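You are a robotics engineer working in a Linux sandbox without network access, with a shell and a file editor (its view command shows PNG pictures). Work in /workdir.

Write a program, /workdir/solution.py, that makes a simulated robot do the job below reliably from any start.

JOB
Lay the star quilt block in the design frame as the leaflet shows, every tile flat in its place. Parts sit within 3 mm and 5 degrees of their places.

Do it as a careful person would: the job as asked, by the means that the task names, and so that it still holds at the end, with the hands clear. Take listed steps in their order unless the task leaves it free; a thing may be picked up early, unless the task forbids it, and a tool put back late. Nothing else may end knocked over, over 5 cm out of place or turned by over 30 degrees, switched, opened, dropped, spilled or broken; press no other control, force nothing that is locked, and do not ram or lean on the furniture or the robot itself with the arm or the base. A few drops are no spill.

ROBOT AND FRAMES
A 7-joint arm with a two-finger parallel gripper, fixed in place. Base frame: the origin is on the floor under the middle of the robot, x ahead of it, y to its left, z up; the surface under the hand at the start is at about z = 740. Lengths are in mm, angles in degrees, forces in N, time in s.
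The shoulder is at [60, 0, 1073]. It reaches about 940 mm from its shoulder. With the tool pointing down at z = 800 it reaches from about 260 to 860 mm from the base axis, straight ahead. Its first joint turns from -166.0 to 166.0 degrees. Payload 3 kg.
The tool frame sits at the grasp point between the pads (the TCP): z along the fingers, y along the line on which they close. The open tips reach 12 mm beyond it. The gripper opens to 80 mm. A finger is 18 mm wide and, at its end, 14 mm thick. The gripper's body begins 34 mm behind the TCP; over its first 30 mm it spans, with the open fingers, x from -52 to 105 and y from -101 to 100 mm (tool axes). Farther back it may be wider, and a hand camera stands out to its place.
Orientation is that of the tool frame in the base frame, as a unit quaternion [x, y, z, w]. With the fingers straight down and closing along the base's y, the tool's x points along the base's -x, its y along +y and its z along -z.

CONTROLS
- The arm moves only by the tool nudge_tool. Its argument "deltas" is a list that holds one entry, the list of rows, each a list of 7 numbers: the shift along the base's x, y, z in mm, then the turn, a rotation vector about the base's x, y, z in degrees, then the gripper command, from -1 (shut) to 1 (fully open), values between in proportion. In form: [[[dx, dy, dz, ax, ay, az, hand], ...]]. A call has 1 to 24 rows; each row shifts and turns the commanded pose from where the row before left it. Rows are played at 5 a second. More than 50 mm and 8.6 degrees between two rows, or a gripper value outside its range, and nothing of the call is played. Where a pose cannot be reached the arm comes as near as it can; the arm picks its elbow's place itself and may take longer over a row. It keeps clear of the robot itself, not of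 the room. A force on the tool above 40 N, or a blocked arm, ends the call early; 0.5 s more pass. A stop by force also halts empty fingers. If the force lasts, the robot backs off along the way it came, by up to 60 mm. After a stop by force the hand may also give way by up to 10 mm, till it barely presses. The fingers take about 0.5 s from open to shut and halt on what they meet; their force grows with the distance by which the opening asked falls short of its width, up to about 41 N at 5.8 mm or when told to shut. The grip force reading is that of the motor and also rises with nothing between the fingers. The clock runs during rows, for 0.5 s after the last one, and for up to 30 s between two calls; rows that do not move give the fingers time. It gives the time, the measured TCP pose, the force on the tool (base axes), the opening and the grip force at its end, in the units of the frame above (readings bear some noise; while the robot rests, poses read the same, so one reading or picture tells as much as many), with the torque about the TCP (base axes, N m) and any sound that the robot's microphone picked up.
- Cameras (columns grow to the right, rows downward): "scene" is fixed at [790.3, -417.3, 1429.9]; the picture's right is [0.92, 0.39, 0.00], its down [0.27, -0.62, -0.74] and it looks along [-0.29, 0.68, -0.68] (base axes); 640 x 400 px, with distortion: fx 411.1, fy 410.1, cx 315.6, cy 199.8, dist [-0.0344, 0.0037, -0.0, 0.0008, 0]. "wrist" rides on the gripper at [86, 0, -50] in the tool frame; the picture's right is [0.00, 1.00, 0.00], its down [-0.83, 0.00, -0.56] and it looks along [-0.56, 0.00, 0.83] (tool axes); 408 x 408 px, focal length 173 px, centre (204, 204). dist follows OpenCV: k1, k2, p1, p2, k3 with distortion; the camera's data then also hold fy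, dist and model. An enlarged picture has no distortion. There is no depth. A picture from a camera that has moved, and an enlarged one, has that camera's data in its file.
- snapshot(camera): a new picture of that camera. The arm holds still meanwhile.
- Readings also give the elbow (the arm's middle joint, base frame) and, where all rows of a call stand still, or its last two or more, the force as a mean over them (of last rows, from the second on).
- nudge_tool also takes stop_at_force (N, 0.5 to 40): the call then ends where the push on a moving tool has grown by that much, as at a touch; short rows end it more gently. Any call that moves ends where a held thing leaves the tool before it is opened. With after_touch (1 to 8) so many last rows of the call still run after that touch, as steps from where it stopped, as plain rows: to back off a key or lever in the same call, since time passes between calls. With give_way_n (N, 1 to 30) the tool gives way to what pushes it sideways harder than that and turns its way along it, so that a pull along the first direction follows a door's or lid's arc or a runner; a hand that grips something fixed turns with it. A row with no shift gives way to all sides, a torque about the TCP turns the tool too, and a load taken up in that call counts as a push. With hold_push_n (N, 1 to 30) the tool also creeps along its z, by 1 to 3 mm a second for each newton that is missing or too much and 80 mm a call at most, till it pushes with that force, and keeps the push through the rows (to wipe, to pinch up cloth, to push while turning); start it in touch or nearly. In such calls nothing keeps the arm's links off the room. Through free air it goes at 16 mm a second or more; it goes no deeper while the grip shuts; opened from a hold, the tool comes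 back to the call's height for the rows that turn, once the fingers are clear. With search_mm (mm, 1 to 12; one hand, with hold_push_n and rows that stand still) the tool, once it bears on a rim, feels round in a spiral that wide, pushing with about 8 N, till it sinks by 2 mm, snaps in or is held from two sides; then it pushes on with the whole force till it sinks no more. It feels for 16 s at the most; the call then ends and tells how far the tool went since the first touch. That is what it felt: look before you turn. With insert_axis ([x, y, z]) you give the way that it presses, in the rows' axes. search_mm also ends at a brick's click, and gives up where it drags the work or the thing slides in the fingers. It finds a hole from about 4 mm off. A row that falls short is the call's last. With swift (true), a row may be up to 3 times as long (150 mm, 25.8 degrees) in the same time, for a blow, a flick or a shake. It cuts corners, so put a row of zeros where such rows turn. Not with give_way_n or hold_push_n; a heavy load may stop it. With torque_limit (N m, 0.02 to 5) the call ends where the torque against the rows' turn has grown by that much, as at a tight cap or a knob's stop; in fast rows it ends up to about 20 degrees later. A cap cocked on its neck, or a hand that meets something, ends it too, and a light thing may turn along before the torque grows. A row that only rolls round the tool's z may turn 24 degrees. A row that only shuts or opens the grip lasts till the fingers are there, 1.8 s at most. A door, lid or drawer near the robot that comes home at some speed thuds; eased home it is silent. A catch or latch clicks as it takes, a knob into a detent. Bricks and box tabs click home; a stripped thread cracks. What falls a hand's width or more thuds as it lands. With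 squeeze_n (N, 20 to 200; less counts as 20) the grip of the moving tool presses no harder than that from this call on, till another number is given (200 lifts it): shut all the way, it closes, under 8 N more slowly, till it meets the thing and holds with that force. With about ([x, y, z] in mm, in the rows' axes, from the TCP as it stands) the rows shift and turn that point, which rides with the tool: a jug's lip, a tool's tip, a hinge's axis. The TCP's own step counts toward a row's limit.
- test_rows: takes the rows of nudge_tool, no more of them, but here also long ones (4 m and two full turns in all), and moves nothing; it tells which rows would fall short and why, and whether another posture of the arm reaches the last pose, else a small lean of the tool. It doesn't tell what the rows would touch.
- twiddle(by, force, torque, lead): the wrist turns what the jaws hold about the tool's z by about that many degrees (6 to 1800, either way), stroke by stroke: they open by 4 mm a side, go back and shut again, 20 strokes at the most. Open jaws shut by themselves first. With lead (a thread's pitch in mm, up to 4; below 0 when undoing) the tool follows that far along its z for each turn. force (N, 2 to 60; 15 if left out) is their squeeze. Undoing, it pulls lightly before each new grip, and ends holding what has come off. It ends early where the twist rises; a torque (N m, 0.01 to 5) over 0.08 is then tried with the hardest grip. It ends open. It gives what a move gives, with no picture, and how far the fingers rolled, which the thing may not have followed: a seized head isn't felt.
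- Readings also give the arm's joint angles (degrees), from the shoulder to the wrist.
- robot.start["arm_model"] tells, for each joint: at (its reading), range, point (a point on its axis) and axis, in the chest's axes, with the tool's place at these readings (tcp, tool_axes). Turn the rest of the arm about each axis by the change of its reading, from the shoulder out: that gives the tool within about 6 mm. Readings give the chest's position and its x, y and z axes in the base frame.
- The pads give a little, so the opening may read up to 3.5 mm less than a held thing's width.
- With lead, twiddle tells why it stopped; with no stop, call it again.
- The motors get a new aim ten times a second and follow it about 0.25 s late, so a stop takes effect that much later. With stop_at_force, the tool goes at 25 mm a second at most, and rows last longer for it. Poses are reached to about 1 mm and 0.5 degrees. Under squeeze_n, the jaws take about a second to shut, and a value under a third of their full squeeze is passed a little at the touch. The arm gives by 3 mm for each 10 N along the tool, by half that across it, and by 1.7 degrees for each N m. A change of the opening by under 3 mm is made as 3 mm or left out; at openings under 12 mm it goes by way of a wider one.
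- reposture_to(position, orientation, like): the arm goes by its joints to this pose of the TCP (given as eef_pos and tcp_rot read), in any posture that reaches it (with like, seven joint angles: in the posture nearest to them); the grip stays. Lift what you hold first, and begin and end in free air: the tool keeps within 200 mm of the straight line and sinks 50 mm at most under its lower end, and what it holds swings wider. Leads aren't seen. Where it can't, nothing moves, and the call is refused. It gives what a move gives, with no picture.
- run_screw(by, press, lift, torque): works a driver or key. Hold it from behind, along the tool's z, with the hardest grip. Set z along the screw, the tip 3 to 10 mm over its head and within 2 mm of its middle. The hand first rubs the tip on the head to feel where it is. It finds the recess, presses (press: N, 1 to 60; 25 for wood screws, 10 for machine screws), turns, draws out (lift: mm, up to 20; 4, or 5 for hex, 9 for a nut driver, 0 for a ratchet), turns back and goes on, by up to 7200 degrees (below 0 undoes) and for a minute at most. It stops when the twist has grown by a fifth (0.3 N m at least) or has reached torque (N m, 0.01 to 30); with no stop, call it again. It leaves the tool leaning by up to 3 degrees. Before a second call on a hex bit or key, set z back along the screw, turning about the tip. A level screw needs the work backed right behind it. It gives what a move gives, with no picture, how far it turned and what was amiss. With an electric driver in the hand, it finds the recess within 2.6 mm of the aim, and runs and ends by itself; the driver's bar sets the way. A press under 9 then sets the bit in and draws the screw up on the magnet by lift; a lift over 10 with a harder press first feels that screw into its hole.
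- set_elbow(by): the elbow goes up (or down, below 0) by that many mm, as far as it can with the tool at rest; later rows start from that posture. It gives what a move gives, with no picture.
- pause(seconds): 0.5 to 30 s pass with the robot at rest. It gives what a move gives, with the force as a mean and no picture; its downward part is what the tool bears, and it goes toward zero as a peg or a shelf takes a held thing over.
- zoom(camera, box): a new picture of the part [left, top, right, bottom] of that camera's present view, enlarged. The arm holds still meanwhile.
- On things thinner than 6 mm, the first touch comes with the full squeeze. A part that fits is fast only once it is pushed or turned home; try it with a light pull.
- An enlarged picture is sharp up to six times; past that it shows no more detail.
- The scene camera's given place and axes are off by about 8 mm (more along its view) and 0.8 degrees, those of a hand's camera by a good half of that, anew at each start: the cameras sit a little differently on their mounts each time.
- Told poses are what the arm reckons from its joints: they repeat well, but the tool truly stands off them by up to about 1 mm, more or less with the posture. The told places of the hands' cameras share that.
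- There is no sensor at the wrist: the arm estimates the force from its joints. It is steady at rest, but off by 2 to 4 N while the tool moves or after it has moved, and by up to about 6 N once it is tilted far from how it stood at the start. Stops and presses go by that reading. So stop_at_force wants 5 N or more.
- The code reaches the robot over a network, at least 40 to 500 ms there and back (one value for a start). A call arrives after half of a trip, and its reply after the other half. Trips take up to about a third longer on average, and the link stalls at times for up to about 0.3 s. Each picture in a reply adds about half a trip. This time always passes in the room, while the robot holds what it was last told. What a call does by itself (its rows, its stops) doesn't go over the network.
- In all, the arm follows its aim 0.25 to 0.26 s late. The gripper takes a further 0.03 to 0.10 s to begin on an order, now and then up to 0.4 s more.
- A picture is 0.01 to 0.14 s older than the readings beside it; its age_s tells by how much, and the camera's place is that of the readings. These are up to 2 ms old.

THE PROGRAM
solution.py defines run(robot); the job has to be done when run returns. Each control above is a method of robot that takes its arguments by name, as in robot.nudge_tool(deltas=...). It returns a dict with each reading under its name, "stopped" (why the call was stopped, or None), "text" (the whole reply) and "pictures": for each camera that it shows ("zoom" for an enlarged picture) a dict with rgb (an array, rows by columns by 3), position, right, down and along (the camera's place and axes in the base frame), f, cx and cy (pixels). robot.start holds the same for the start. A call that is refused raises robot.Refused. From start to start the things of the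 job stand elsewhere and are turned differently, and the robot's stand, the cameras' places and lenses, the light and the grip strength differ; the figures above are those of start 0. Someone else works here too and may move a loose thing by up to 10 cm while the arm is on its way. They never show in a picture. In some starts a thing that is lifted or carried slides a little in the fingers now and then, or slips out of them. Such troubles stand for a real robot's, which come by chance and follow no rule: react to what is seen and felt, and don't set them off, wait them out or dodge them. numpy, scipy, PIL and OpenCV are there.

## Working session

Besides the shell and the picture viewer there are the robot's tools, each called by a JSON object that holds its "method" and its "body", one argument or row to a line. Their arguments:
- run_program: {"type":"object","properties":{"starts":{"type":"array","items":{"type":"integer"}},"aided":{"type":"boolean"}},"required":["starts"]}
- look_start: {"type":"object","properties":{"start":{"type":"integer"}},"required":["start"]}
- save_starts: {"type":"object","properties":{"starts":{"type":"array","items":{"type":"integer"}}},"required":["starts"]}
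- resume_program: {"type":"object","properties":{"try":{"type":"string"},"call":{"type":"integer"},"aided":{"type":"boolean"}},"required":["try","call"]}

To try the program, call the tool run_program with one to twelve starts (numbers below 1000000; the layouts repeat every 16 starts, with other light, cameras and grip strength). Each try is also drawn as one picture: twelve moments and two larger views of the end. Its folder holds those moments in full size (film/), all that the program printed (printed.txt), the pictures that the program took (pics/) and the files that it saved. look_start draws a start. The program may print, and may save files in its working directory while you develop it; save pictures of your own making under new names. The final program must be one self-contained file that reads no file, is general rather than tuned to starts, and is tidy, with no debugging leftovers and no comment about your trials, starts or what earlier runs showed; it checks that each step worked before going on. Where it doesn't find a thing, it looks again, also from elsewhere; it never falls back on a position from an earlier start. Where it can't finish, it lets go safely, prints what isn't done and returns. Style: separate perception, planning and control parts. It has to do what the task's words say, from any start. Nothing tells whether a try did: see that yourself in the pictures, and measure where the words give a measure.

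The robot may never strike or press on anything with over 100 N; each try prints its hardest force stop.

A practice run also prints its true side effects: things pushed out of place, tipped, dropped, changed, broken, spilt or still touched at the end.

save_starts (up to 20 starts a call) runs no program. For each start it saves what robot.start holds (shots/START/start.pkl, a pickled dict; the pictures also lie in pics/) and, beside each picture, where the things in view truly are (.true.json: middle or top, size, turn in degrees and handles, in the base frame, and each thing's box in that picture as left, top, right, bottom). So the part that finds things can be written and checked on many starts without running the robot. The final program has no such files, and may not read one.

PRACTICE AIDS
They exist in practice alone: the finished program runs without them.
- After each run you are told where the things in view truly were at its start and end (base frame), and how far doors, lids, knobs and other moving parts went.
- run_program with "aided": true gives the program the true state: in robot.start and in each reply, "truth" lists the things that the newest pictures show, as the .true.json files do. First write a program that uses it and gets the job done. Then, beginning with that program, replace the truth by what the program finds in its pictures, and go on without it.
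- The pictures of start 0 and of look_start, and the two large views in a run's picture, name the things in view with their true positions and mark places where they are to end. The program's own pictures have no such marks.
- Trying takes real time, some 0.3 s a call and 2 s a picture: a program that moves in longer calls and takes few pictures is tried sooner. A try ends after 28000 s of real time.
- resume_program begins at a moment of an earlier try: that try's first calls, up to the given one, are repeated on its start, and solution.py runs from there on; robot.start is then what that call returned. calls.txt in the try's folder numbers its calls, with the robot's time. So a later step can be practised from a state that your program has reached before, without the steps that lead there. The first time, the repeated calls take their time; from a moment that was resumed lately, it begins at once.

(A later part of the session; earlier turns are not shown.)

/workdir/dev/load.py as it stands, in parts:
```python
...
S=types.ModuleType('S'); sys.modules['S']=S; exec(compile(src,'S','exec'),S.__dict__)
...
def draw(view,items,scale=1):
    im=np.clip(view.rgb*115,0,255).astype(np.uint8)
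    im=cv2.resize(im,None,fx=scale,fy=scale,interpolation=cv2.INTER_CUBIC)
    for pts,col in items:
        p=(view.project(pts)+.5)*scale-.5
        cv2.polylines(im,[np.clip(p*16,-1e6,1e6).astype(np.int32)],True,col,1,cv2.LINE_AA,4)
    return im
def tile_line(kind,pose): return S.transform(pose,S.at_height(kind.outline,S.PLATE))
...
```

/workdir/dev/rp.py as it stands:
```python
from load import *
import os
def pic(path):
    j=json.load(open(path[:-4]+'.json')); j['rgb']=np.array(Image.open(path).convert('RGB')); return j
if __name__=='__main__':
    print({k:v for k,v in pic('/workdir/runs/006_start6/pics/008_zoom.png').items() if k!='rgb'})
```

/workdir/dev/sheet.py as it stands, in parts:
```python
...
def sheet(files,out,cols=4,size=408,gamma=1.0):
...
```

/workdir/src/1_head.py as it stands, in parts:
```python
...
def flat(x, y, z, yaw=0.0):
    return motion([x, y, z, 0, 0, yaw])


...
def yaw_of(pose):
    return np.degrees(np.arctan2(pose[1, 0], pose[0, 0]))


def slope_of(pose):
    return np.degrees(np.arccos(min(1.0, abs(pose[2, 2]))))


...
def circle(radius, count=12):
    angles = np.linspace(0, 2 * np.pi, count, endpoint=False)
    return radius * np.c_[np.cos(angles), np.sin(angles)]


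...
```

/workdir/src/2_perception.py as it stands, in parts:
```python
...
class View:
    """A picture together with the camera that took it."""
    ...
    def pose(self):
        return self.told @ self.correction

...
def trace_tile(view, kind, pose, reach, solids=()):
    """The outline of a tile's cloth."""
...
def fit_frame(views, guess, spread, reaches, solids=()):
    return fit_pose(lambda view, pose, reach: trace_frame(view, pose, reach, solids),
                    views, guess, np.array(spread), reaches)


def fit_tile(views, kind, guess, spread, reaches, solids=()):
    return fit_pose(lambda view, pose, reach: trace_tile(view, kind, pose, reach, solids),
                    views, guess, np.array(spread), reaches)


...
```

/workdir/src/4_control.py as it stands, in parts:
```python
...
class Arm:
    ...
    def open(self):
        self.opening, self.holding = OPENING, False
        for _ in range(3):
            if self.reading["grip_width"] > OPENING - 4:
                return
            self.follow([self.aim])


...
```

View /workdir/runs/007_start0/film.png

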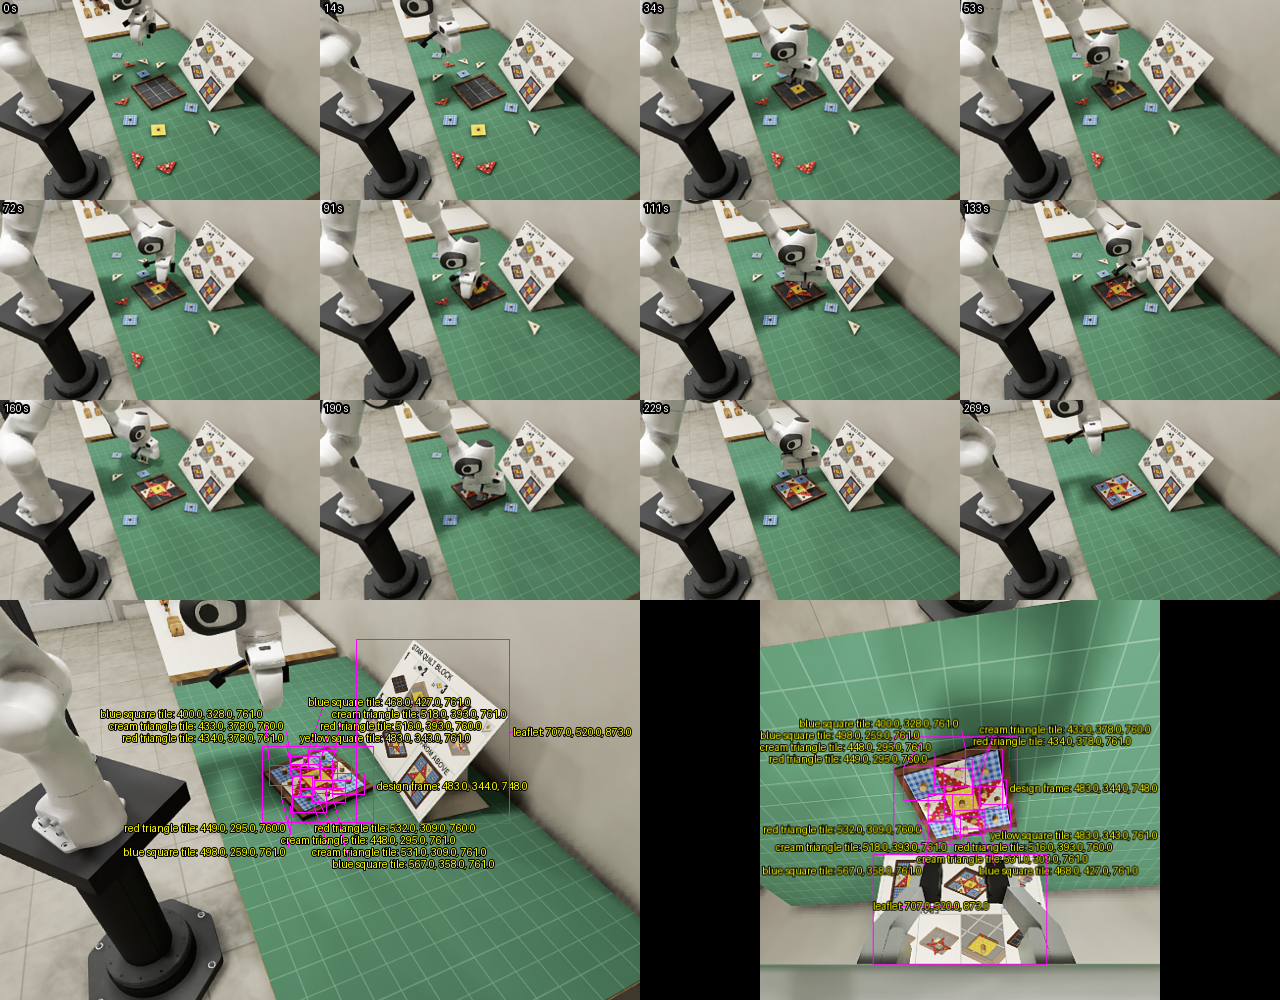

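```bash
cd /workdir/dev; cat >> rp.py <<'E'
KIND={k.name:k for k in S.STEPS}
def fits(run): return pickle.load(open(f'/workdir/runs/{run}/fits.pkl','rb'))
def view(run,vd):
    f=glob.glob(f"/workdir/runs/{run}/pics/{vd['n']:03d}_*.png"); f=[x for x in f if vd['n']>0 or vd['cam'] in x][0]
    return S.View(pic(f),vd['corr'],vd['gains'],vd['tool'],vd['covers'])
def overlay(v,kind,pose,solids=(),reach=1.5,scale=1,extra=()):
    im=draw(v,[(tile_line(kind,pose),(255,0,255)),*extra],scale)
    for u in S.trace_tile(v,kind,pose,reach,solids).found: cv2.circle(im,(int(round((u[0]+.5)*scale)),int(round((u[1]+.5)*scale))),1,(0,255,255),-1)
    return im
E
cat > an1.py <<'E'
from rp import *
for run in ['007_start0','007_start6','007_start12','007_start14']:
    F=fits(run); res={}; last=None; fz=[]
    for e in F:
        if e['what']=='frame':
            v=view(run,e['view']); G=S.flat(*e['pose'][:2,3],740,S.yaw_of(e['pose']))
            f=S.fit_frame([v],G,(2,2,2,.15,.15,.5),(2,1.5),e['solids']); last=(v,f.pose); fz.append((v.tool[2,3],f.pose[2,3]-740))
        elif e['what']=='tile' and e['spread'][5]==2 and e['share']>.6:
            v=view(run,e['view']); k=KIND[e['kind']]
            if abs(e['pose'][2,3]-749)>3 or S.slope_of(e['pose'])>3: continue
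            G=S.flat(*e['pose'][:2,3],749,S.yaw_of(e['pose']))
            f=S.fit_tile([v],k,G,(3,3,3,.15,.15,2),(2,1),e['solids']); fw=S.fit_tile([last[0]],k,f.pose,(3,3,3,.15,.15,2),(2,1.5),e['solids'])
            res.setdefault((k.name,'hi' if v.tool[2,3]>830 else 'lo'),[]).append([f.pose[2,3]-749,f.pose[2,3]-last[1][2,3]-9,fw.pose[2,3]-749])
    fz=np.array(fz); print(run,'frame dz',[(lo,fz[(fz[:,0]>lo)&(fz[:,0]<hi),1].mean().round(2),fz[(fz[:,0]>lo)&(fz[:,0]<hi),1].std().round(2)) for lo,hi in((770,795),(795,830),(830,900)) if ((fz[:,0]>lo)&(fz[:,0]<hi)).any()])
    for k,r in sorted(res.items()): print('  ',k,len(r),np.median(r,axis=0),np.std(r,axis=0))
E
python3 an1.py 2>&1 | sed 's/np.float64//g'; cat > an2.py <<'E'
from rp import *
run='007_start14'; F=fits(run); ims=[]
for e in F:
    if e['what']=='tile' and e['view']['n'] in (35,40,47,52,55) and (e['view']['n']!=55 or abs(e['guess'][2,3]-750)<1):
        v=view(run,e['view']); ims.append(overlay(v,KIND[e['kind']],e['pose'],e['solids'],scale=2))
run='007_start12'
for e in fits(run):
    if e['what']=='tile' and e['view']['n'] in (290,294,298):
        v=view(run,e['view']); ims.append(overlay(v,KIND[e['kind']],e['pose'],e['solids'],scale=2))
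sheet(ims,'/tmp/a.png',4,500)
E
python3 an2.py
```

```text
Traceback (most recent call last):
  File "/workdir/dev/an1.py", line 6, in <module>
    v=view(run,e['view']); G=S.flat(*e['pose'][:2,3],740,S.yaw_of(e['pose']))
  File "/workdir/dev/rp.py", line 10, in view
    f=glob.glob(f"/workdir/runs/{run}/pics/{vd['n']:03d}_*.png"); f=[x for x in f if vd['n']>0 or vd['cam'] in x][0]
                                                                    ~~~~~~~~~~~~~~~~~~~~~~~~~~~~~~~~~~~~~~~~~~~~~^^^
IndexError: list index out of rangeTraceback (most recent call last):
  File "/workdir/dev/an2.py", line 5, in <module>
    v=view(run,e['view']); ims.append(overlay(v,KIND[e['kind']],e['pose'],e['solids'],scale=2))
  File "/workdir/dev/rp.py", line 10, in view
    f=glob.glob(f"/workdir/runs/{run}/pics/{vd['n']:03d}_*.png"); f=[x for x in f if vd['n']>0 or vd['cam'] in x][0]
                                                                    ~~~~~~~~~~~~~~~~~~~~~~~~~~~~~~~~~~~~~~~~~~~~~^^^
IndexError: list index out of range
```

View /tmp/a.png

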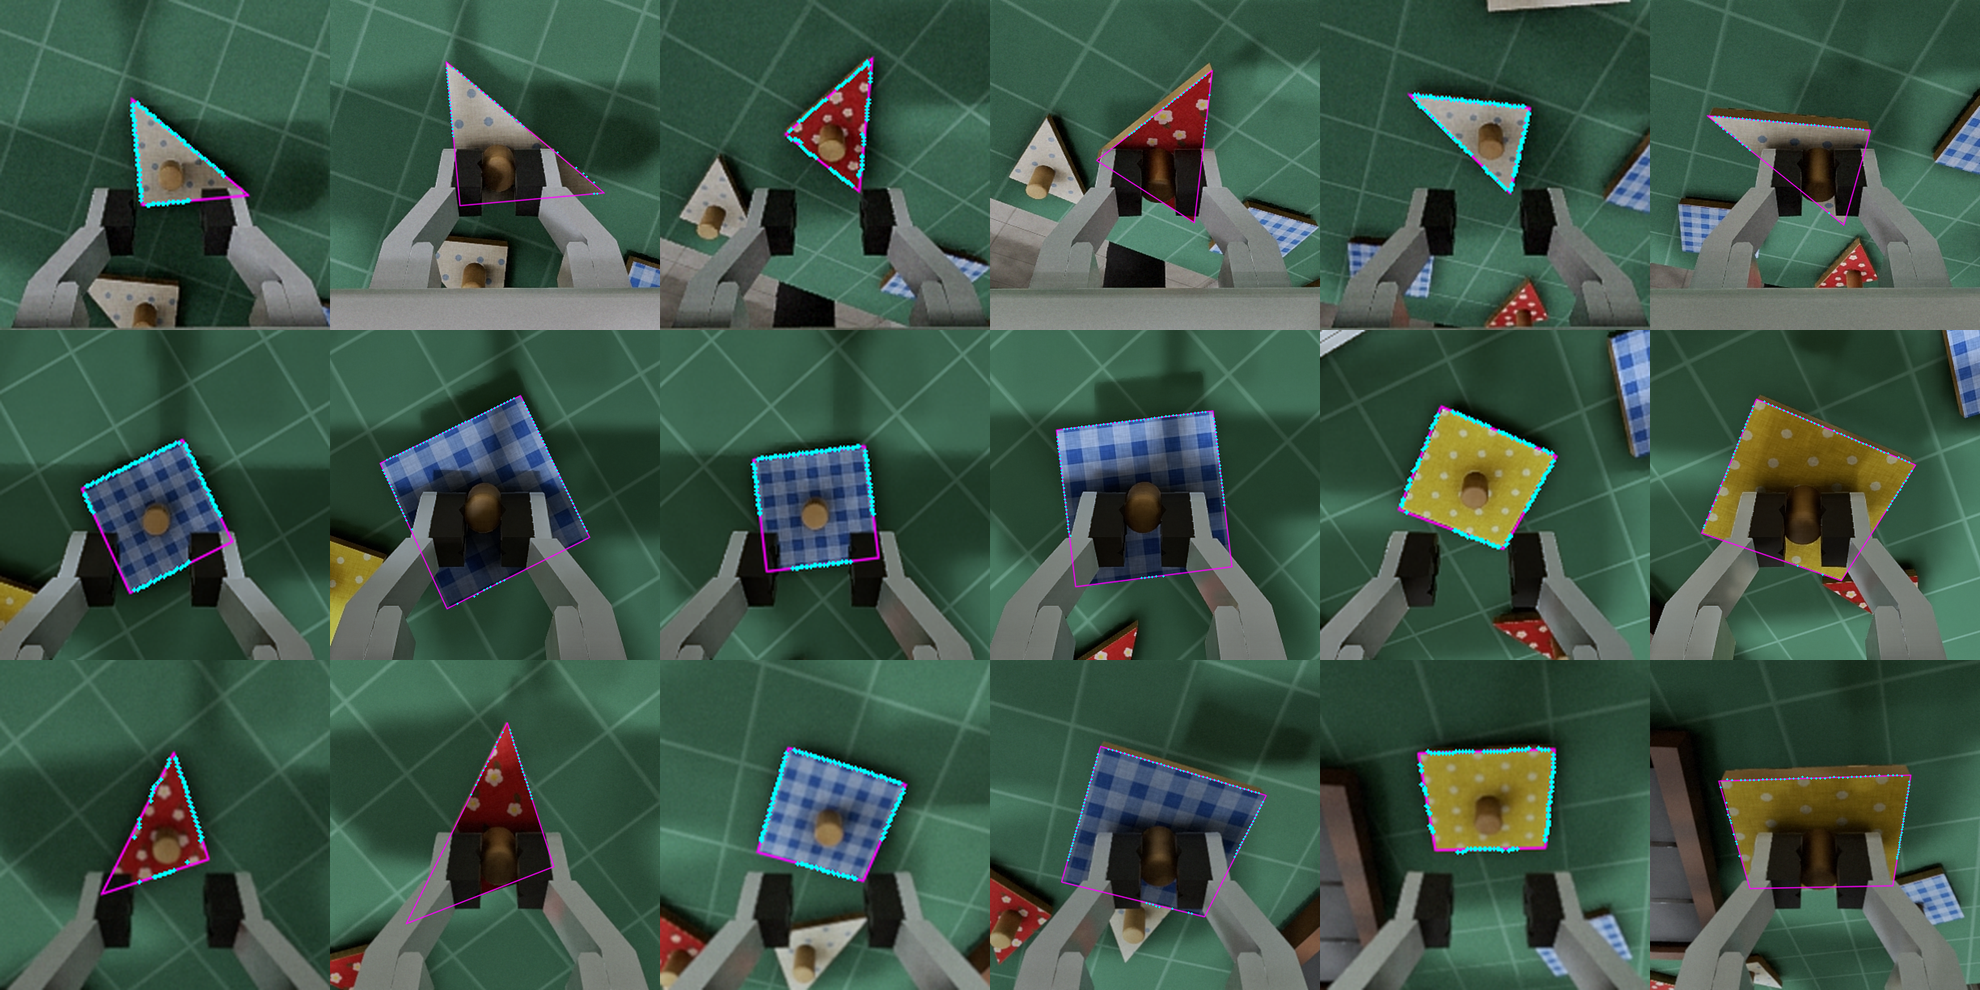

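```bash
cd /workdir; ls; ls runs; wc -l src/*.py dev/*.py; cat dev/build.sh; cat src/1_head.py
```

```text
dev
pics
runs
shots
solution.py
src
start0
002_start0
003_start13
003_start2
004_start0
005_start0
005_start12
005_start14
005_start8
006_start14
006_start5
006_start6
007_start0
007_start12
007_start14
007_start6
  205 src/1_head.py
  467 src/2_perception.py
  251 src/3_planning.py
  451 src/4_control.py
   15 dev/an1.py
   10 dev/an2.py
   35 dev/base.py
   23 dev/col.py
   21 dev/col2.py
   77 dev/devtail.py
   58 dev/geo.py
   20 dev/lay.py
   18 dev/leaf.py
   24 dev/load.py
   15 dev/rp.py
   13 dev/sheet.py
   25 dev/t_coarse.py
   32 dev/t_fine.py
   25 dev/t_fine2.py
   21 dev/t_fine3.py
   25 dev/t_plan.py
   32 dev/tilegeo.py
   35 dev/tomo.py
 1898 total
cd /workdir; cat src/[0-9]_*.py > solution.py; [ "$1" = dev ] && cat dev/devtail.py >> solution.py; python3 -m py_compile solution.py && wc -l solution.py; rm -rf __pycache__
"""Lays the star quilt block in the design frame, in the order and pattern of the leaflet.

Lengths are in mm and angles in degrees. A pose is a 4 x 4 matrix. The origin of a tile is on its
underside below the knob, that of the frame on the table below its middle, and that of the leaflet
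in the middle of its foot, with y pointing away from the reader.
"""
from dataclasses import dataclass
from functools import cached_property

import cv2
import numpy as np
from scipy.ndimage import gaussian_filter1d, map_coordinates
from scipy.optimize import least_squares
from scipy.spatial.transform import Rotation

# ----------------------------------------------------------------------------------------------
# The kit
# ----------------------------------------------------------------------------------------------

TABLE = 740.0
CELL = 60.0
FRAME_OUTER, FRAME_INNER, FRAME_FLOOR, FRAME_TOP = 105.0, 90.0, 9.0, 16.0
CHAMFER_WIDTH, CHAMFER_HEIGHT = 2.0, 3.0
PLATE, KNOB_TOP, KNOB_RADIUS = 8.0, 23.0, 6.8
PLAY = 0.3
KNOB_INSET = CELL / (2 + np.sqrt(2))
SQUARE = (CELL / 2 - PLAY) * np.array([[-1, -1], [1, -1], [1, 1], [-1, 1]])
TRIANGLE = (KNOB_INSET - PLAY) * np.array([[-1, -1], [1 + np.sqrt(2), -1], [-1, 1 + np.sqrt(2)]])
LEAFLET_HALF, LEAFLET_LENGTH, LEAFLET_LEAN = 210.0, 297.0, 63.0
DIAGRAM_AT, DIAGRAM_CELL = np.array([128.0, 69.0]), 28.5


@dataclass(frozen=True, eq=False)
class Kind:
    """A sort of tile. The least of its `contrasts` (weights of R, G, B) is high on its cloth alone."""
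    name: str
    outline: np.ndarray
    period: int
    contrasts: tuple


YELLOW = Kind("yellow", SQUARE, 90, ((0, 1, -1.2), (-2.0, 3.2, -1)))
RED = Kind("red", TRIANGLE, 360, ((1, -1.4, 0),))
CREAM = Kind("cream", TRIANGLE, 360, ((1, -0.6, 0), (0, -0.45, 1)))
BLUE = Kind("blue", SQUARE, 90, ((0, -0.76, 1),))
STEPS = (YELLOW, RED, CREAM, BLUE)


@dataclass(eq=False)
class Tile:
    """A tile that is not yet laid, with its pose in the base frame."""
    kind: Kind
    pose: np.ndarray
    failures: int = 0


@dataclass(eq=False)
class Slot:
    """The place of one tile, with its pose in the design frame."""
    kind: Kind
    pose: np.ndarray
    filled: bool = False


def star_slots(mirrored):
    """The thirteen places of the block, for either way round that the star's points may lean."""
    side = -1 if mirrored else 1
    shift = CELL / 2 - KNOB_INSET
    lean = 90 if mirrored else 0
    slots = [Slot(YELLOW, flat(0, 0, FRAME_FLOOR))]
    for quarter in range(4):
        turn = flat(0, 0, FRAME_FLOOR, 90 * quarter)
        slots += [Slot(RED, turn @ flat(-side * shift, CELL - shift, 0, lean)),
                  Slot(CREAM, turn @ flat(side * shift, CELL + shift, 0, lean + 180)),
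                  Slot(BLUE, turn @ flat(CELL, CELL, 0))]
    return slots


# ----------------------------------------------------------------------------------------------
# Geometry
# ----------------------------------------------------------------------------------------------

def make_pose(position, rotation):
    pose = np.eye(4)
    pose[:3, :3], pose[:3, 3] = rotation, position
    return pose


def motion(six):
    """The pose of a shift and a rotation vector."""
    return make_pose(six[:3], Rotation.from_rotvec(six[3:6], degrees=True).as_matrix())


def six_of(pose):
    return np.r_[pose[:3, 3], Rotation.from_matrix(pose[:3, :3]).as_rotvec(degrees=True)]


def flat(x, y, z, yaw=0.0):
    return motion([x, y, z, 0, 0, yaw])


def shifted(pose, x=0.0, y=0.0, z=0.0):
    return flat(x, y, z) @ pose


def inverse(pose):
    return np.linalg.inv(pose)


def transform(pose, points):
    return np.asarray(points, float) @ pose[:3, :3].T + pose[:3, 3]


def yaw_of(pose):
    return np.degrees(np.arctan2(pose[1, 0], pose[0, 0]))


def slope_of(pose):
    return np.degrees(np.arccos(min(1.0, abs(pose[2, 2]))))


def apart(a, b):
    """The level distance between two poses."""
    return np.linalg.norm(a[:2, 3] - b[:2, 3])


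def wrap(angle, period=360):
    return (angle + period / 2) % period - period / 2


def at_height(points, z):
    points = np.asarray(points, float)
    return np.concatenate([points, np.full(points.shape[:-1] + (1,), z)], axis=-1)


def circle(radius, count=12):
    angles = np.linspace(0, 2 * np.pi, count, endpoint=False)
    return radius * np.c_[np.cos(angles), np.sin(angles)]


def box_corners(box):
    return np.array([[x, y, z] for x in box[0] for y in box[1] for z in box[2]], float)


def outside_by(outline, x, y):
    """How far points lie outside a convex, anticlockwise outline (below 0: inside)."""
    sides = np.roll(outline, -1, axis=0) - outline
    sides = sides / np.linalg.norm(sides, axis=1)[:, None]
    return np.max([(x - p[0]) * s[1] - (y - p[1]) * s[0] for p, s in zip(outline, sides)], axis=0)


def leaflet_face(leaflet):
    return leaflet @ motion([0, 0, 0, LEAFLET_LEAN, 0, 0])


def leaflet_solid(leaflet):
    face = transform(leaflet_face(leaflet), box_corners(
        ((-LEAFLET_HALF, LEAFLET_HALF), (0, LEAFLET_LENGTH), (0,))))
    return np.vstack([face, at_height(face[:, :2], TABLE)])


def tile_solids(kind, pose):
    """The plate and the knob of a tile, each as the corner points of a convex solid."""
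    parts = ((kind.outline, 0, PLATE), (circle(KNOB_RADIUS), PLATE, KNOB_TOP))
    return [transform(pose, np.vstack([at_height(rim, low), at_height(rim, high)]))
            for rim, low, high in parts]


# ----------------------------------------------------------------------------------------------
# The robot's shape; boxes are ranges along the tool's axes
# ----------------------------------------------------------------------------------------------

SHOULDER = np.array([60.0, 0.0, 1073.0])
HAND_LENGTH, WRIST_OFFSET, ARM_SPAN = 207.0, 88.0, 719.0
FINGER_TIP, FINGER_HALF = 12.0, 9.0
PALM = ((-30, 24), (-105, 105), (-60, -34))
HAND_BOXES = [((-52, 105), (-102, 102), (-64, -34)), ((-60, 105), (-106, 106), (-130, -64)),
              ((-65, 65), (-65, 65), (-280, -130))]


def wrist_of(tool):
    flange = transform(tool, [0, 0, -HAND_LENGTH])
    inward = np.cross(tool[:3, 2], np.cross(SHOULDER - flange, tool[:3, 2]))
    return flange + WRIST_OFFSET * inward / np.linalg.norm(inward)


def arm_solids(tool, elbow):
    """The hand and the links of the arm, each as the corner points of a convex solid."""
    ball = 70 * np.vstack([at_height(circle(1), 0), at_height(circle(0.7), 0.75),
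                           at_height(circle(0.7), -0.75)])
    joints = [SHOULDER, np.array(elbow), wrist_of(tool), transform(tool, [0, 0, -HAND_LENGTH])]
    boxes = [((-12, 12), (-60, 60), (-36, 12)), ((-35, 35), (-106, 106), (-130, -32)), HAND_BOXES[2]]
    return ([np.vstack([a + ball, b + ball]) for a, b in zip(joints, joints[1:])]
            + [transform(tool, box_corners(box)) for box in boxes])


def finger_boxes(opening):
    """The tips and shanks of both fingers."""
    half = opening / 2
    return [((-width, width), sorted((side * (half + near), side * (half + far))), along)
            for side in (-1, 1)
            for width, near, far, along in ((9, 0, 14, (-9, 12)), (10, 6, 22, (-20, -9)),
                                            (11, 12, 32, (-36, -20)))]
```

```bash
cd /workdir; cat src/2_perception.py
```

```text
# ----------------------------------------------------------------------------------------------
# Perception
# ----------------------------------------------------------------------------------------------

MAT_COLOUR = np.array([0.61, 1.0, 0.80], np.float32)


def ramp(value, low, high):
    return np.clip((value - low) / (high - low), 0, 1)


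def told_pose(picture):
    axes = np.c_[picture["right"], picture["down"], picture["along"]]
    return make_pose(picture["position"], Rotation.from_matrix(axes).as_matrix())


def white_balance(rgb):
    """Gains that bring the mat to its own colour, or None where too little of it shows."""
    pixels = rgb.reshape(-1, 3).astype(np.float32)
    mat = (pixels[:, 1] > 1.2 * pixels[:, 0]) & (pixels[:, 1] > 1.08 * pixels[:, 2])
    mat &= pixels[:, 1] > 25
    if mat.mean() < 0.04:
        return None
    return MAT_COLOUR / np.median(pixels[mat], axis=0)


class View:
    """A picture together with the camera that took it."""

    def __init__(self, picture, correction, gains, tool=None, covers=()):
        self.rgb = np.asarray(picture["rgb"], np.float32) * gains
        self.told = told_pose(picture)
        self.correction = correction
        self.focal = np.array([picture["f"], picture.get("fy", picture["f"])])
        self.centre = np.array([picture["cx"], picture["cy"]]) - 0.5
        self.distortion = picture.get("dist")
        self.tool, self.covers = tool, list(covers)

    @property
    def pose(self):
        return self.told @ self.correction

    def project(self, points, correction=None):
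        """The pixels of points; far out of the picture for those that it can't show."""
        pose = self.pose if correction is None else self.told @ correction
        local = (np.asarray(points, float) - pose[:3, 3]) @ pose[:3, :3]
        xy = local[..., :2] / np.maximum(local[..., 2:], 1e-3)
        xy = np.clip(xy, -30, 30)
        if self.distortion is not None:
            k1, k2, p1, p2, k3 = self.distortion
            x, y = xy[..., 0], xy[..., 1]
            r2 = np.minimum(x * x + y * y, 2.0)
            radial = 1 + r2 * (k1 + r2 * (k2 + r2 * k3))
            xy = np.stack([x * radial + 2 * p1 * x * y + p2 * (r2 + 2 * x * x),
                           y * radial + 2 * p2 * x * y + p1 * (r2 + 2 * y * y)], axis=-1)
        return xy * self.focal + self.centre

    def hidden(self, solids=(), margin=1.0):
        """The mask of the pixels that the hand or the given convex solids cover."""
        mask = np.zeros(self.rgb.shape[:2], np.uint8)
        for solid in [*self.covers, *solids]:
            grown = solid + margin * np.sign(solid - solid.mean(axis=0))
            cv2.fillConvexPoly(mask, cv2.convexHull(self.project(grown).round().astype(np.int32)), 1)
        return mask

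    def sample(self, image, points, outside=0.0):
        """The values of an image of this view at points in space."""
        pixels = self.project(points)
        return map_coordinates(image, [pixels[..., 1], pixels[..., 0]], order=1, cval=outside)

    @cached_property
    def colours(self):
        """For each colour of the scene, how well each pixel agrees with it, from 0 to 1."""
        r, g, b = np.moveaxis(cv2.GaussianBlur(self.rgb, (0, 0), 0.7) + 0.02, -1, 0)
        low, high = np.minimum(np.minimum(r, g), b), np.maximum(np.maximum(r, g), b)
        layers = {
            "mat": ramp(g / r, 1.1, 1.25) * ramp(g / b, 1.0, 1.1),
            "yellow": ramp(g / b, 1.25, 1.6) * ramp(r / g, 0.8, 0.95) * ramp(g, 0.3, 0.55)
            * ramp(np.log(r / g) - 0.1 * np.log(g / b), 0.17, 0.09),
            "red": ramp(r / g, 1.2, 1.5) * ramp(r - g, 0.2, 0.4) * ramp(g / b, 1.75, 1.45),
            "blue": ramp(b / r, 1.08, 1.25) * ramp(b / g, 1.02, 1.12) * ramp(b, 0.3, 0.55),
            "cream": ramp(low, 0.45, 0.8) * ramp(low / high, 0.62, 0.76) * ramp(r / b, 0.86, 0.96),
            "rim": ramp(r / g, 1.1, 1.25) * ramp(g / r, 0.35, 0.45) * ramp(g, 1.1, 0.85),
        }
        seen = 1 - self.hidden()
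        return {name: (layer * seen).astype(np.float32) for name, layer in layers.items()}

    def mat_bounds(self, border):
        """The corners of the part of the table on which this view shows the mat, or None."""
        axis = np.arange(-1300, 1300, 20.0)
        grid = np.stack(np.meshgrid(axis, axis), axis=-1)
        mat = (self.sample(self.colours["mat"], at_height(grid, TABLE)) > 0.7).astype(np.uint8)
        cells = grid[cv2.morphologyEx(mat, cv2.MORPH_OPEN, np.ones((2, 2), np.uint8)) > 0]
        return (cells.min(axis=0) - border, cells.max(axis=0) + border) if len(cells) else None

    def shows_mat(self, places, radius):
        """The share of bare mat that this view shows round each of the places."""
        disc = np.vstack([circle(radius), circle(radius / 2, 6)])
        points = at_height(np.asarray(places)[..., None, :] + disc, TABLE + PLATE / 2)
        return self.sample(self.colours["mat"], points).mean(axis=-1)


def search(view, plane, bounds, step, pattern, radius, yaws, least, spacing, within=np.inf,
           shown=1):
    """Slides and turns a pattern over a plane; gives its best matches as (score, x, y, yaw).

    The pattern maps its own coordinates to a list of (colour, weight, area). Matches lie `spacing`
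    apart at least, and `within` that distance of the middle of the bounds. Only the pixels in the
    mask `shown` count.
    """
    xs, ys = (np.arange(low, high, step) for low, high in zip(*bounds))
    points = transform(plane, at_height(np.stack(np.meshgrid(xs, ys), axis=-1), 0))
    pixels = view.project(points).astype(np.float32)
    span = np.arange(-int(radius / step), int(radius / step) + 1) * step
    u, v = np.meshgrid(span, span)
    layers, scores = {}, []
    for yaw in np.radians(yaws):
        kernels = {}
        turned = u * np.cos(yaw) + v * np.sin(yaw), v * np.cos(yaw) - u * np.sin(yaw)
        for colour, weight, area in pattern(*turned):
            kernels[colour] = kernels.get(colour, 0) + weight * area / area.sum()
            if colour not in layers:
                layers[colour] = cv2.remap(view.colours[colour] * shown, pixels, None,
                                           cv2.INTER_LINEAR)
        scores.append(sum(cv2.filter2D(layers[colour], -1, kernel.astype(np.float32),
                                       borderType=cv2.BORDER_CONSTANT)
                          for colour, kernel in kernels.items()))
    best, which = np.max(scores, axis=0), np.argmax(scores, axis=0)
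    best[np.hypot(xs - xs.mean(), ys[:, None] - ys.mean()) > within] = -np.inf
    matches = []
    while best.max() >= least and len(matches) < 10:
        row, column = np.unravel_index(best.argmax(), best.shape)
        matches.append((float(best[row, column]), xs[column], ys[row], yaws[which[row, column]]))
        best[np.hypot(xs - xs[column], ys[:, None] - ys[row]) < spacing] = -np.inf
    return matches


def find_frame(view):
    """The rough pose of the design frame: a brown square ring with mat round it, none inside."""
    def pattern(x, y):
        ring = np.maximum(abs(x), abs(y))
        return [("rim", 0.6, (ring > FRAME_INNER + 2) & (ring < FRAME_OUTER - 1)),
                ("mat", 0.4, (ring > FRAME_OUTER + 3) & (ring < FRAME_OUTER + 22)),
                ("mat", -0.6, ring < FRAME_OUTER), ("rim", -0.4, ring < FRAME_INNER - 10)]

    bounds = view.mat_bounds(130)
    matches = bounds and search(view, flat(0, 0, TABLE + FRAME_TOP), bounds, 3.0, pattern, 182,
                                np.arange(0, 90, 3), 0.45, 200)
    return flat(*matches[0][1:3], TABLE, matches[0][3]) if matches else None


def find_leaflet(view, frame):
    """The pose of the leaflet, from its foot: a line with paper behind it and mat round it."""
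    def pattern(x, y):
        ends = (abs(x) > LEAFLET_HALF + 8) & (abs(x) < LEAFLET_HALF + 50) & (y > -15) & (y < 15)
        along = abs(x) < LEAFLET_HALF
        return [("mat", 0.3, along & (y > -25) & (y < -3)), ("mat", 0.3, ends),
                ("cream", 0.4, along & (y > 3) & (y < 25)),
                ("mat", -0.5, along & (y > 3) & (y < 60))]

    middle = frame[:2, 3]
    facing = np.degrees(np.arctan2(middle[1], middle[0])) - 90
    matches = search(view, flat(0, 0, TABLE), (middle - 700, middle + 700), 4.0, pattern, 265,
                     facing + np.arange(-60, 61, 2), 0.6, 150)
    return [flat(x, y, TABLE, yaw) for _, x, y, yaw in matches[:3]]


def read_diagram(view, leaflet):
    """Reads the leaflet's view from above: (whether the star is mirrored, its offset), or None."""
    def pattern_for(mirrored):
        def pattern(x, y):
            block = at_height(np.stack([x, y], axis=-1) * CELL / DIAGRAM_CELL, 0)
            areas = {kind: np.zeros(x.shape, bool) for kind in STEPS}
            for slot in star_slots(mirrored):
                local = transform(inverse(slot.pose), block)
                areas[slot.kind] |= outside_by(slot.kind.outline, local[..., 0], local[..., 1]) < -2
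            return [("yellow", 0.25, areas[YELLOW]), ("blue", 0.25, areas[BLUE]),
                    ("red", 0.5, areas[RED]), ("red", -0.5, areas[CREAM])]
        return pattern

    def red_in(mirrored, where):
        tips = np.vstack([transform(slot.pose, at_height(0.55 * TRIANGLE, 0))[:, :2]
                          for slot in star_slots(mirrored) if slot.kind is RED])
        tips = tips[np.abs(tips).max(axis=1) > CELL]
        spots = (tips[:, None] + circle(3, 6)) * DIAGRAM_CELL / CELL + where
        return view.sample(view.colours["red"], transform(face, at_height(spots, 0))).mean()

    face = leaflet_face(leaflet)
    found = [(match, mirrored) for mirrored in (False, True)
             for match in search(view, face, (DIAGRAM_AT - 95, DIAGRAM_AT + 95), 1.0,
                                 pattern_for(mirrored), 45, [0], 0.45, 500)]
    if not found:
        return None
    (_, x, y, _), mirrored = max(found)
    if red_in(mirrored, (x, y)) < red_in(not mirrored, (x, y)) + 0.15:
        return None
    return mirrored, np.array([x, y]) - DIAGRAM_AT


def find_tiles(view, kind, bounds, step, height=0.0, on_mat=True, solids=()):
    """The rough poses of the tiles of one kind that lie at a height above the table."""
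    def blob(x, y):
        out = np.hypot(x, y)
        return [(kind.name, 1.0, out < 20), (kind.name, -1.0, (out > 45) & (out < 55)),
                ("mat", 0.5 * on_mat, (out > 45) & (out < 55))]

    def shape(x, y):
        out = outside_by(kind.outline, x, y)
        cloth, ring = (out < -1) & (np.hypot(x, y) > KNOB_RADIUS), (out > 2) & (out < 10)
        return [(kind.name, 1.0, cloth), (kind.name, -1.0, ring), ("mat", -1.0, cloth),
                ("mat", 0.5 * on_mat, ring)]

    plane, found = flat(0, 0, TABLE + height + PLATE), []
    shown = 1 - view.hidden(solids, 0.0)
    for _, *spot in search(view, plane, bounds, 4.0, blob, 56, [0], 0.25 + 0.2 * on_mat, 40,
                           shown=shown):
        window = np.array(spot[:2]) - 72, np.array(spot[:2]) + 72
        found += search(view, plane, window, step, shape, 56, np.arange(0, kind.period, 6),
                        0.35 + 0.45 * on_mat, 500, within=22, shown=shown)
    poses = []
    for _, x, y, yaw in sorted(found, reverse=True):
        pose = flat(x, y, TABLE + height, yaw)
        if all(apart(pose, other) > 30 for other in poses):
            poses.append(pose)
    return poses


@dataclass
class EdgePoints:
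    """Points on a thing's edges, where a view shows them, and how many were looked for."""
    view: View
    model: np.ndarray
    normal: np.ndarray
    found: np.ndarray
    sought: int

    def errors(self, pose, correction=None):
        pixels = self.view.project(transform(pose, self.model), correction)
        return np.sum((pixels - self.found) * self.normal, axis=1)


def trace_edges(view, image, hidden, pose, edges, reach, least_inside, least_step):
    """Finds where an image steps down near each edge, given as (start, end, outward direction).

    Each edge is first settled as a whole straight line, so that the print on the cloth and the
    things behind it can't lead single points astray.
    """
    rows, sought = [np.zeros((0, 7))], 0
    for start, end, outward in edges:
        model = np.linspace(start, end, 44)[2:-2]
        points = transform(pose, model)
        shown = view.sample(hidden.astype(np.float32), points, outside=1.0) < 0.01
        if shown.sum() < 4:
            continue
        model, pixels = model[shown], view.project(points[shown])
        along = pixels[-1] - pixels[0]
        if np.linalg.norm(along) < 6:
            continue
        share = (pixels - pixels[0]) @ along / (along @ along)
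        along /= np.linalg.norm(along)
        normal = np.array([along[1], -along[0]])
        scale = (view.project(transform(pose, model + outward)) - pixels) @ normal
        normal *= np.sign(scale.mean())
        width = int(2 * np.clip(reach * np.abs(scale).max(), 2.0, 30.0))
        offsets = np.arange(-width - 6, width + 7) / 2
        grid = (pixels[:, None, None] + offsets[:, None, None] * normal
                + np.arange(-1.5, 2)[:, None] * along)
        profile = map_coordinates(image, [grid[..., 1], grid[..., 0]], order=1,
                                  mode="nearest").mean(axis=2)
        step = -5 * gaussian_filter1d(profile, 1.5, axis=1, order=1)
        inner, outer = np.roll(profile, 3, axis=1), np.roll(profile, -3, axis=1)
        inside = (ramp(inner, least_inside - 0.1, least_inside + 0.1)
                  * ramp(1 - outer / np.maximum(inner, 1e-3), 0.2, 0.7))
        vote = np.clip(step, 0, 3 * least_step) * inside
        ends = np.arange(6, 2 * width + 7)
        lines = np.rint(ends[:, None, None] * (1 - share) + ends[:, None] * share).astype(int)
        lines = lines.reshape(-1, len(share)).clip(6, ends[-1])
        index = np.arange(len(share))
        nearness = 1 - 0.25 * np.mean(offsets[lines] ** 2, axis=1) / offsets[-1] ** 2
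        line = lines[np.argmax(vote[index, lines].sum(axis=1) * nearness)]
        peak = line - 2 + step[index[:, None], line[:, None] + np.arange(-2, 3)].argmax(axis=1)
        before, top, after = (step[index, peak + k] for k in (-1, 0, 1))
        good = (top > least_step) & (top >= before) & (top >= after) & (inside[index, peak] > 0.5)
        fine = offsets[peak] + 0.25 * (before - after) / np.minimum(before - 2 * top + after, -1e-6)
        sought += len(model)
        rows.append(np.c_[model, np.tile(normal, (len(model), 1)),
                          pixels + fine[:, None] * normal][good])
    rows = np.vstack(rows)
    return EdgePoints(view, rows[:, :3], rows[:, 3:5], rows[:, 5:], sought)


def trace_frame(view, frame, reach, solids=()):
    """The outer and inner outline of the frame's rim, as far as they stand against other things."""
    eye = transform(inverse(frame), view.pose[:3, 3])
    edges = []
    for quarter in range(4):
        turn = flat(0, 0, 0, 90 * quarter)
        out, _, up = transform(inverse(turn), eye)
        lines = [(FRAME_OUTER, FRAME_TOP, 1)] if out < FRAME_OUTER else []
        if out > FRAME_INNER + 5:
            steep = (up - FRAME_TOP) * CHAMFER_WIDTH > (out - FRAME_INNER) * CHAMFER_HEIGHT
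            lines.append((FRAME_INNER, FRAME_TOP - CHAMFER_HEIGHT, -1) if steep
                         else (FRAME_INNER + CHAMFER_WIDTH, FRAME_TOP, -1))
        edges += [transform(turn, [[x, -x, z], [x, x, z], [way, 0, 0]]) for x, z, way in lines]
    image = view.rgb[..., 0] - view.rgb[..., 1]
    return trace_edges(view, image, view.hidden(solids, 2.0), frame, edges, reach, 0.0, 0.07)


def trace_tile(view, kind, pose, reach, solids=()):
    """The outline of a tile's cloth."""
    hidden = view.hidden([tile_solids(kind, pose)[1], *solids], 1.5)
    image = (view.rgb @ np.array(kind.contrasts, np.float32).T).min(axis=-1)
    rings = np.vstack([share * np.linspace(a, b, 12) for share in (0.6, 0.7, 0.8)
                       for a, b in zip(kind.outline, np.roll(kind.outline, -1, axis=0))])
    cloth = transform(pose, at_height(rings, PLATE))
    values = view.sample(image, cloth)[view.sample(hidden.astype(np.float32), cloth, 1.0) < 0.01]
    level = max(np.percentile(values, 65), 0.15) if len(values) else np.inf
    corners = at_height(kind.outline, PLATE)
    edges = [(a, b, np.cross(b - a, [0, 0, 1]) / np.linalg.norm(b - a))
             for a, b in zip(corners, np.roll(corners, -1, axis=0))]
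    return trace_edges(view, image / level, hidden, pose, edges, reach, 0.3, 0.13)


@dataclass
class Fit:
    """A fitted pose, with the number and the share of the edge points that agree with it."""
    pose: np.ndarray
    count: int
    share: float


EDGE_NOISE = 0.4


def robust(errors):
    """Pixel errors, scaled by their noise and flattened where they are large."""
    return np.sign(errors) * np.sqrt(np.log1p((errors / EDGE_NOISE) ** 2))


def agreement(traces, errors):
    count = int(np.sum(np.abs(errors) < 2 * EDGE_NOISE))
    return count, count / max(1, sum(trace.sought for trace in traces))


def fit_pose(trace, views, guess, spread, reaches):
    """Fits a thing to its edges; `spread` tells how far each of its six freedoms may be off."""
    def errors(six):
        return np.concatenate([t.errors(guess @ motion(six)) for t in traces])

    six = np.zeros(6)
    for reach in reaches:
        traces = [trace(view, guess @ motion(six), reach) for view in views]
        six = least_squares(lambda s: np.r_[errors(s) / EDGE_NOISE / 3, s / spread], six,
                            loss="soft_l1", max_nfev=20).x
        six = least_squares(lambda s: np.r_[robust(errors(s)), s / spread], six, max_nfev=20).x
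    return Fit(guess @ motion(six), *agreement(traces, errors(six)))


def fit_frame(views, guess, spread, reaches, solids=()):
    return fit_pose(lambda view, pose, reach: trace_frame(view, pose, reach, solids),
                    views, guess, np.array(spread), reaches)


def fit_tile(views, kind, guess, spread, reaches, solids=()):
    return fit_pose(lambda view, pose, reach: trace_tile(view, kind, pose, reach, solids),
                    views, guess, np.array(spread), reaches)


WRIST_DOUBT = np.array([6, 6, 8, 0.6, 0.6, 0.6, 20, 20, 5])
SCENE_DOUBT = np.array([8, 8, 12, 0.8, 0.8, 0.8, 0.3, 0.3, 0.3])


def calibrate(views, outlines, frame, spread):
    """Finds the camera's offset from its told place, and the frame, from views of the frame.

    `outlines` are rough poses of the frame, one as each view shows it. `spread` tells how far the
    camera's six freedoms and the frame's x, y and yaw may be off.
    """
    def unpack(x):
        return frame @ flat(x[6], x[7], 0, x[8]), motion(x[:6])

    def errors(x):
        return np.concatenate([trace.errors(*unpack(x)) for trace in traces])

    traces = []
    for view, outline in zip(views, outlines):
        outline = outline @ flat(0, 0, 0, 90 * round((yaw_of(frame) - yaw_of(outline)) / 90))
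        outline = fit_frame([view], outline, (20, 20, 15, 2, 2, 5), (14, 6, 3)).pose
        traces.append(trace_frame(view, outline, 1.5))
    x = np.zeros(9)
    x = least_squares(lambda v: np.r_[errors(v) / EDGE_NOISE, v / spread], x, loss="soft_l1").x
    x = least_squares(lambda v: np.r_[robust(errors(v)), v / spread], x).x
    pose, correction = unpack(x)
    shares = [agreement([trace], trace.errors(pose, correction))[1] for trace in traces]
    return correction, Fit(pose, agreement(traces, errors(x))[0], min(shares))


LYING, TUMBLED = (4, 4, 0.3, 0.3, 0.3, 6), (5, 5, 6, 10, 10, 10)
GRIPPED, FIXED = (1.5, 1.5, 0.2, 0.2, 0.2, 3), (0.25, 0.25, 0.25, 0.3, 0.3, 0.5)


def convincing(fit):
    return fit is not None and fit.count >= 22 and fit.share >= 0.5


def refit_tile(views, kind, guess, spread, solids=(), reaches=(5, 2, 1)):
    """Fits a tile near its expected pose, or freely where that explains its edges clearly better."""
    expected = fit_tile(views, kind, guess, spread, reaches, solids)
    free = max((fit_tile(views, kind, start, TUMBLED, wide, solids)
                for start, wide in ((expected.pose, (3, 1.5, 1)), (guess, (10, 5, 2, 1)))),
               key=lambda fit: fit.count)
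    return free if free.count > 1.12 * expected.count + 4 else expected


def locate_tile(view, kind, near, others, solids):
    """Fits the tile that lies nearest to a pose, on the mat or on other things, or gives None."""
    bounds = near[:2, 3] - 190, near[:2, 3] + 190
    for heights, on_mat in (((0,), True), ((2, 10, 18, 27), False)):
        poses = [pose for height in heights
                 for pose in find_tiles(view, kind, bounds, 2.0, height, on_mat, solids)
                 if all(apart(pose, other) > 25 for other in others)]
        if not poses:
            continue
        nearest = min(poses, key=lambda pose: apart(pose, near))
        fits = [refit_tile([view], kind, pose, LYING, solids)
                for pose in poses if apart(pose, nearest) < 45]
        best = max(fits, key=lambda fit: fit.count)
        if convincing(best) and best.pose[2, 3] > TABLE - 4:
            return best
    return None


class Eyes:
    """Takes pictures and keeps what is known of the two cameras."""

    def __init__(self, robot, arm):
        self.robot, self.arm = robot, arm
        self.mount = inverse(arm.pose) @ told_pose(robot.start["pictures"]["wrist"])
        self.corrections = {"scene": np.eye(4), "wrist": np.eye(4)}
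        self.gains = {"scene": None, "wrist": None}

    def view(self, camera, picture):
        if self.gains[camera] is None:
            self.gains[camera] = white_balance(np.asarray(picture["rgb"]))
        gains = self.gains[camera] if self.gains[camera] is not None else np.float32(0.01)
        if camera == "wrist":
            tool = told_pose(picture) @ inverse(self.mount)
            boxes = [*finger_boxes(self.arm.reading["grip_width"]), PALM]
            covers = [transform(tool, box_corners(box)) for box in boxes]
        else:
            tool = self.arm.pose
            covers = arm_solids(tool, self.arm.reading["elbow"])
        return View(picture, self.corrections[camera], gains, tool, covers)

    def look(self, camera="wrist"):
        return self.view(camera, self.robot.snapshot(camera=camera)["pictures"][camera])

    def close_up(self, view, kind, pose):
        """An enlarged picture of a tile that a view of the wrist camera shows."""
        pixels = view.project(transform(pose, at_height(1.25 * kind.outline, PLATE)))
        side = len(view.rgb)
        size = int(np.clip(np.ptp(pixels, axis=0).max(), side / 6 + 1, side))
        left, top = np.clip((pixels.min(axis=0) + pixels.max(axis=0) - size) / 2, 0, side - size)
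        box = [int(left), int(top), int(left) + size, int(top) + size]
        return self.view("wrist", self.robot.zoom(camera="wrist", box=box)["pictures"]["zoom"])
```

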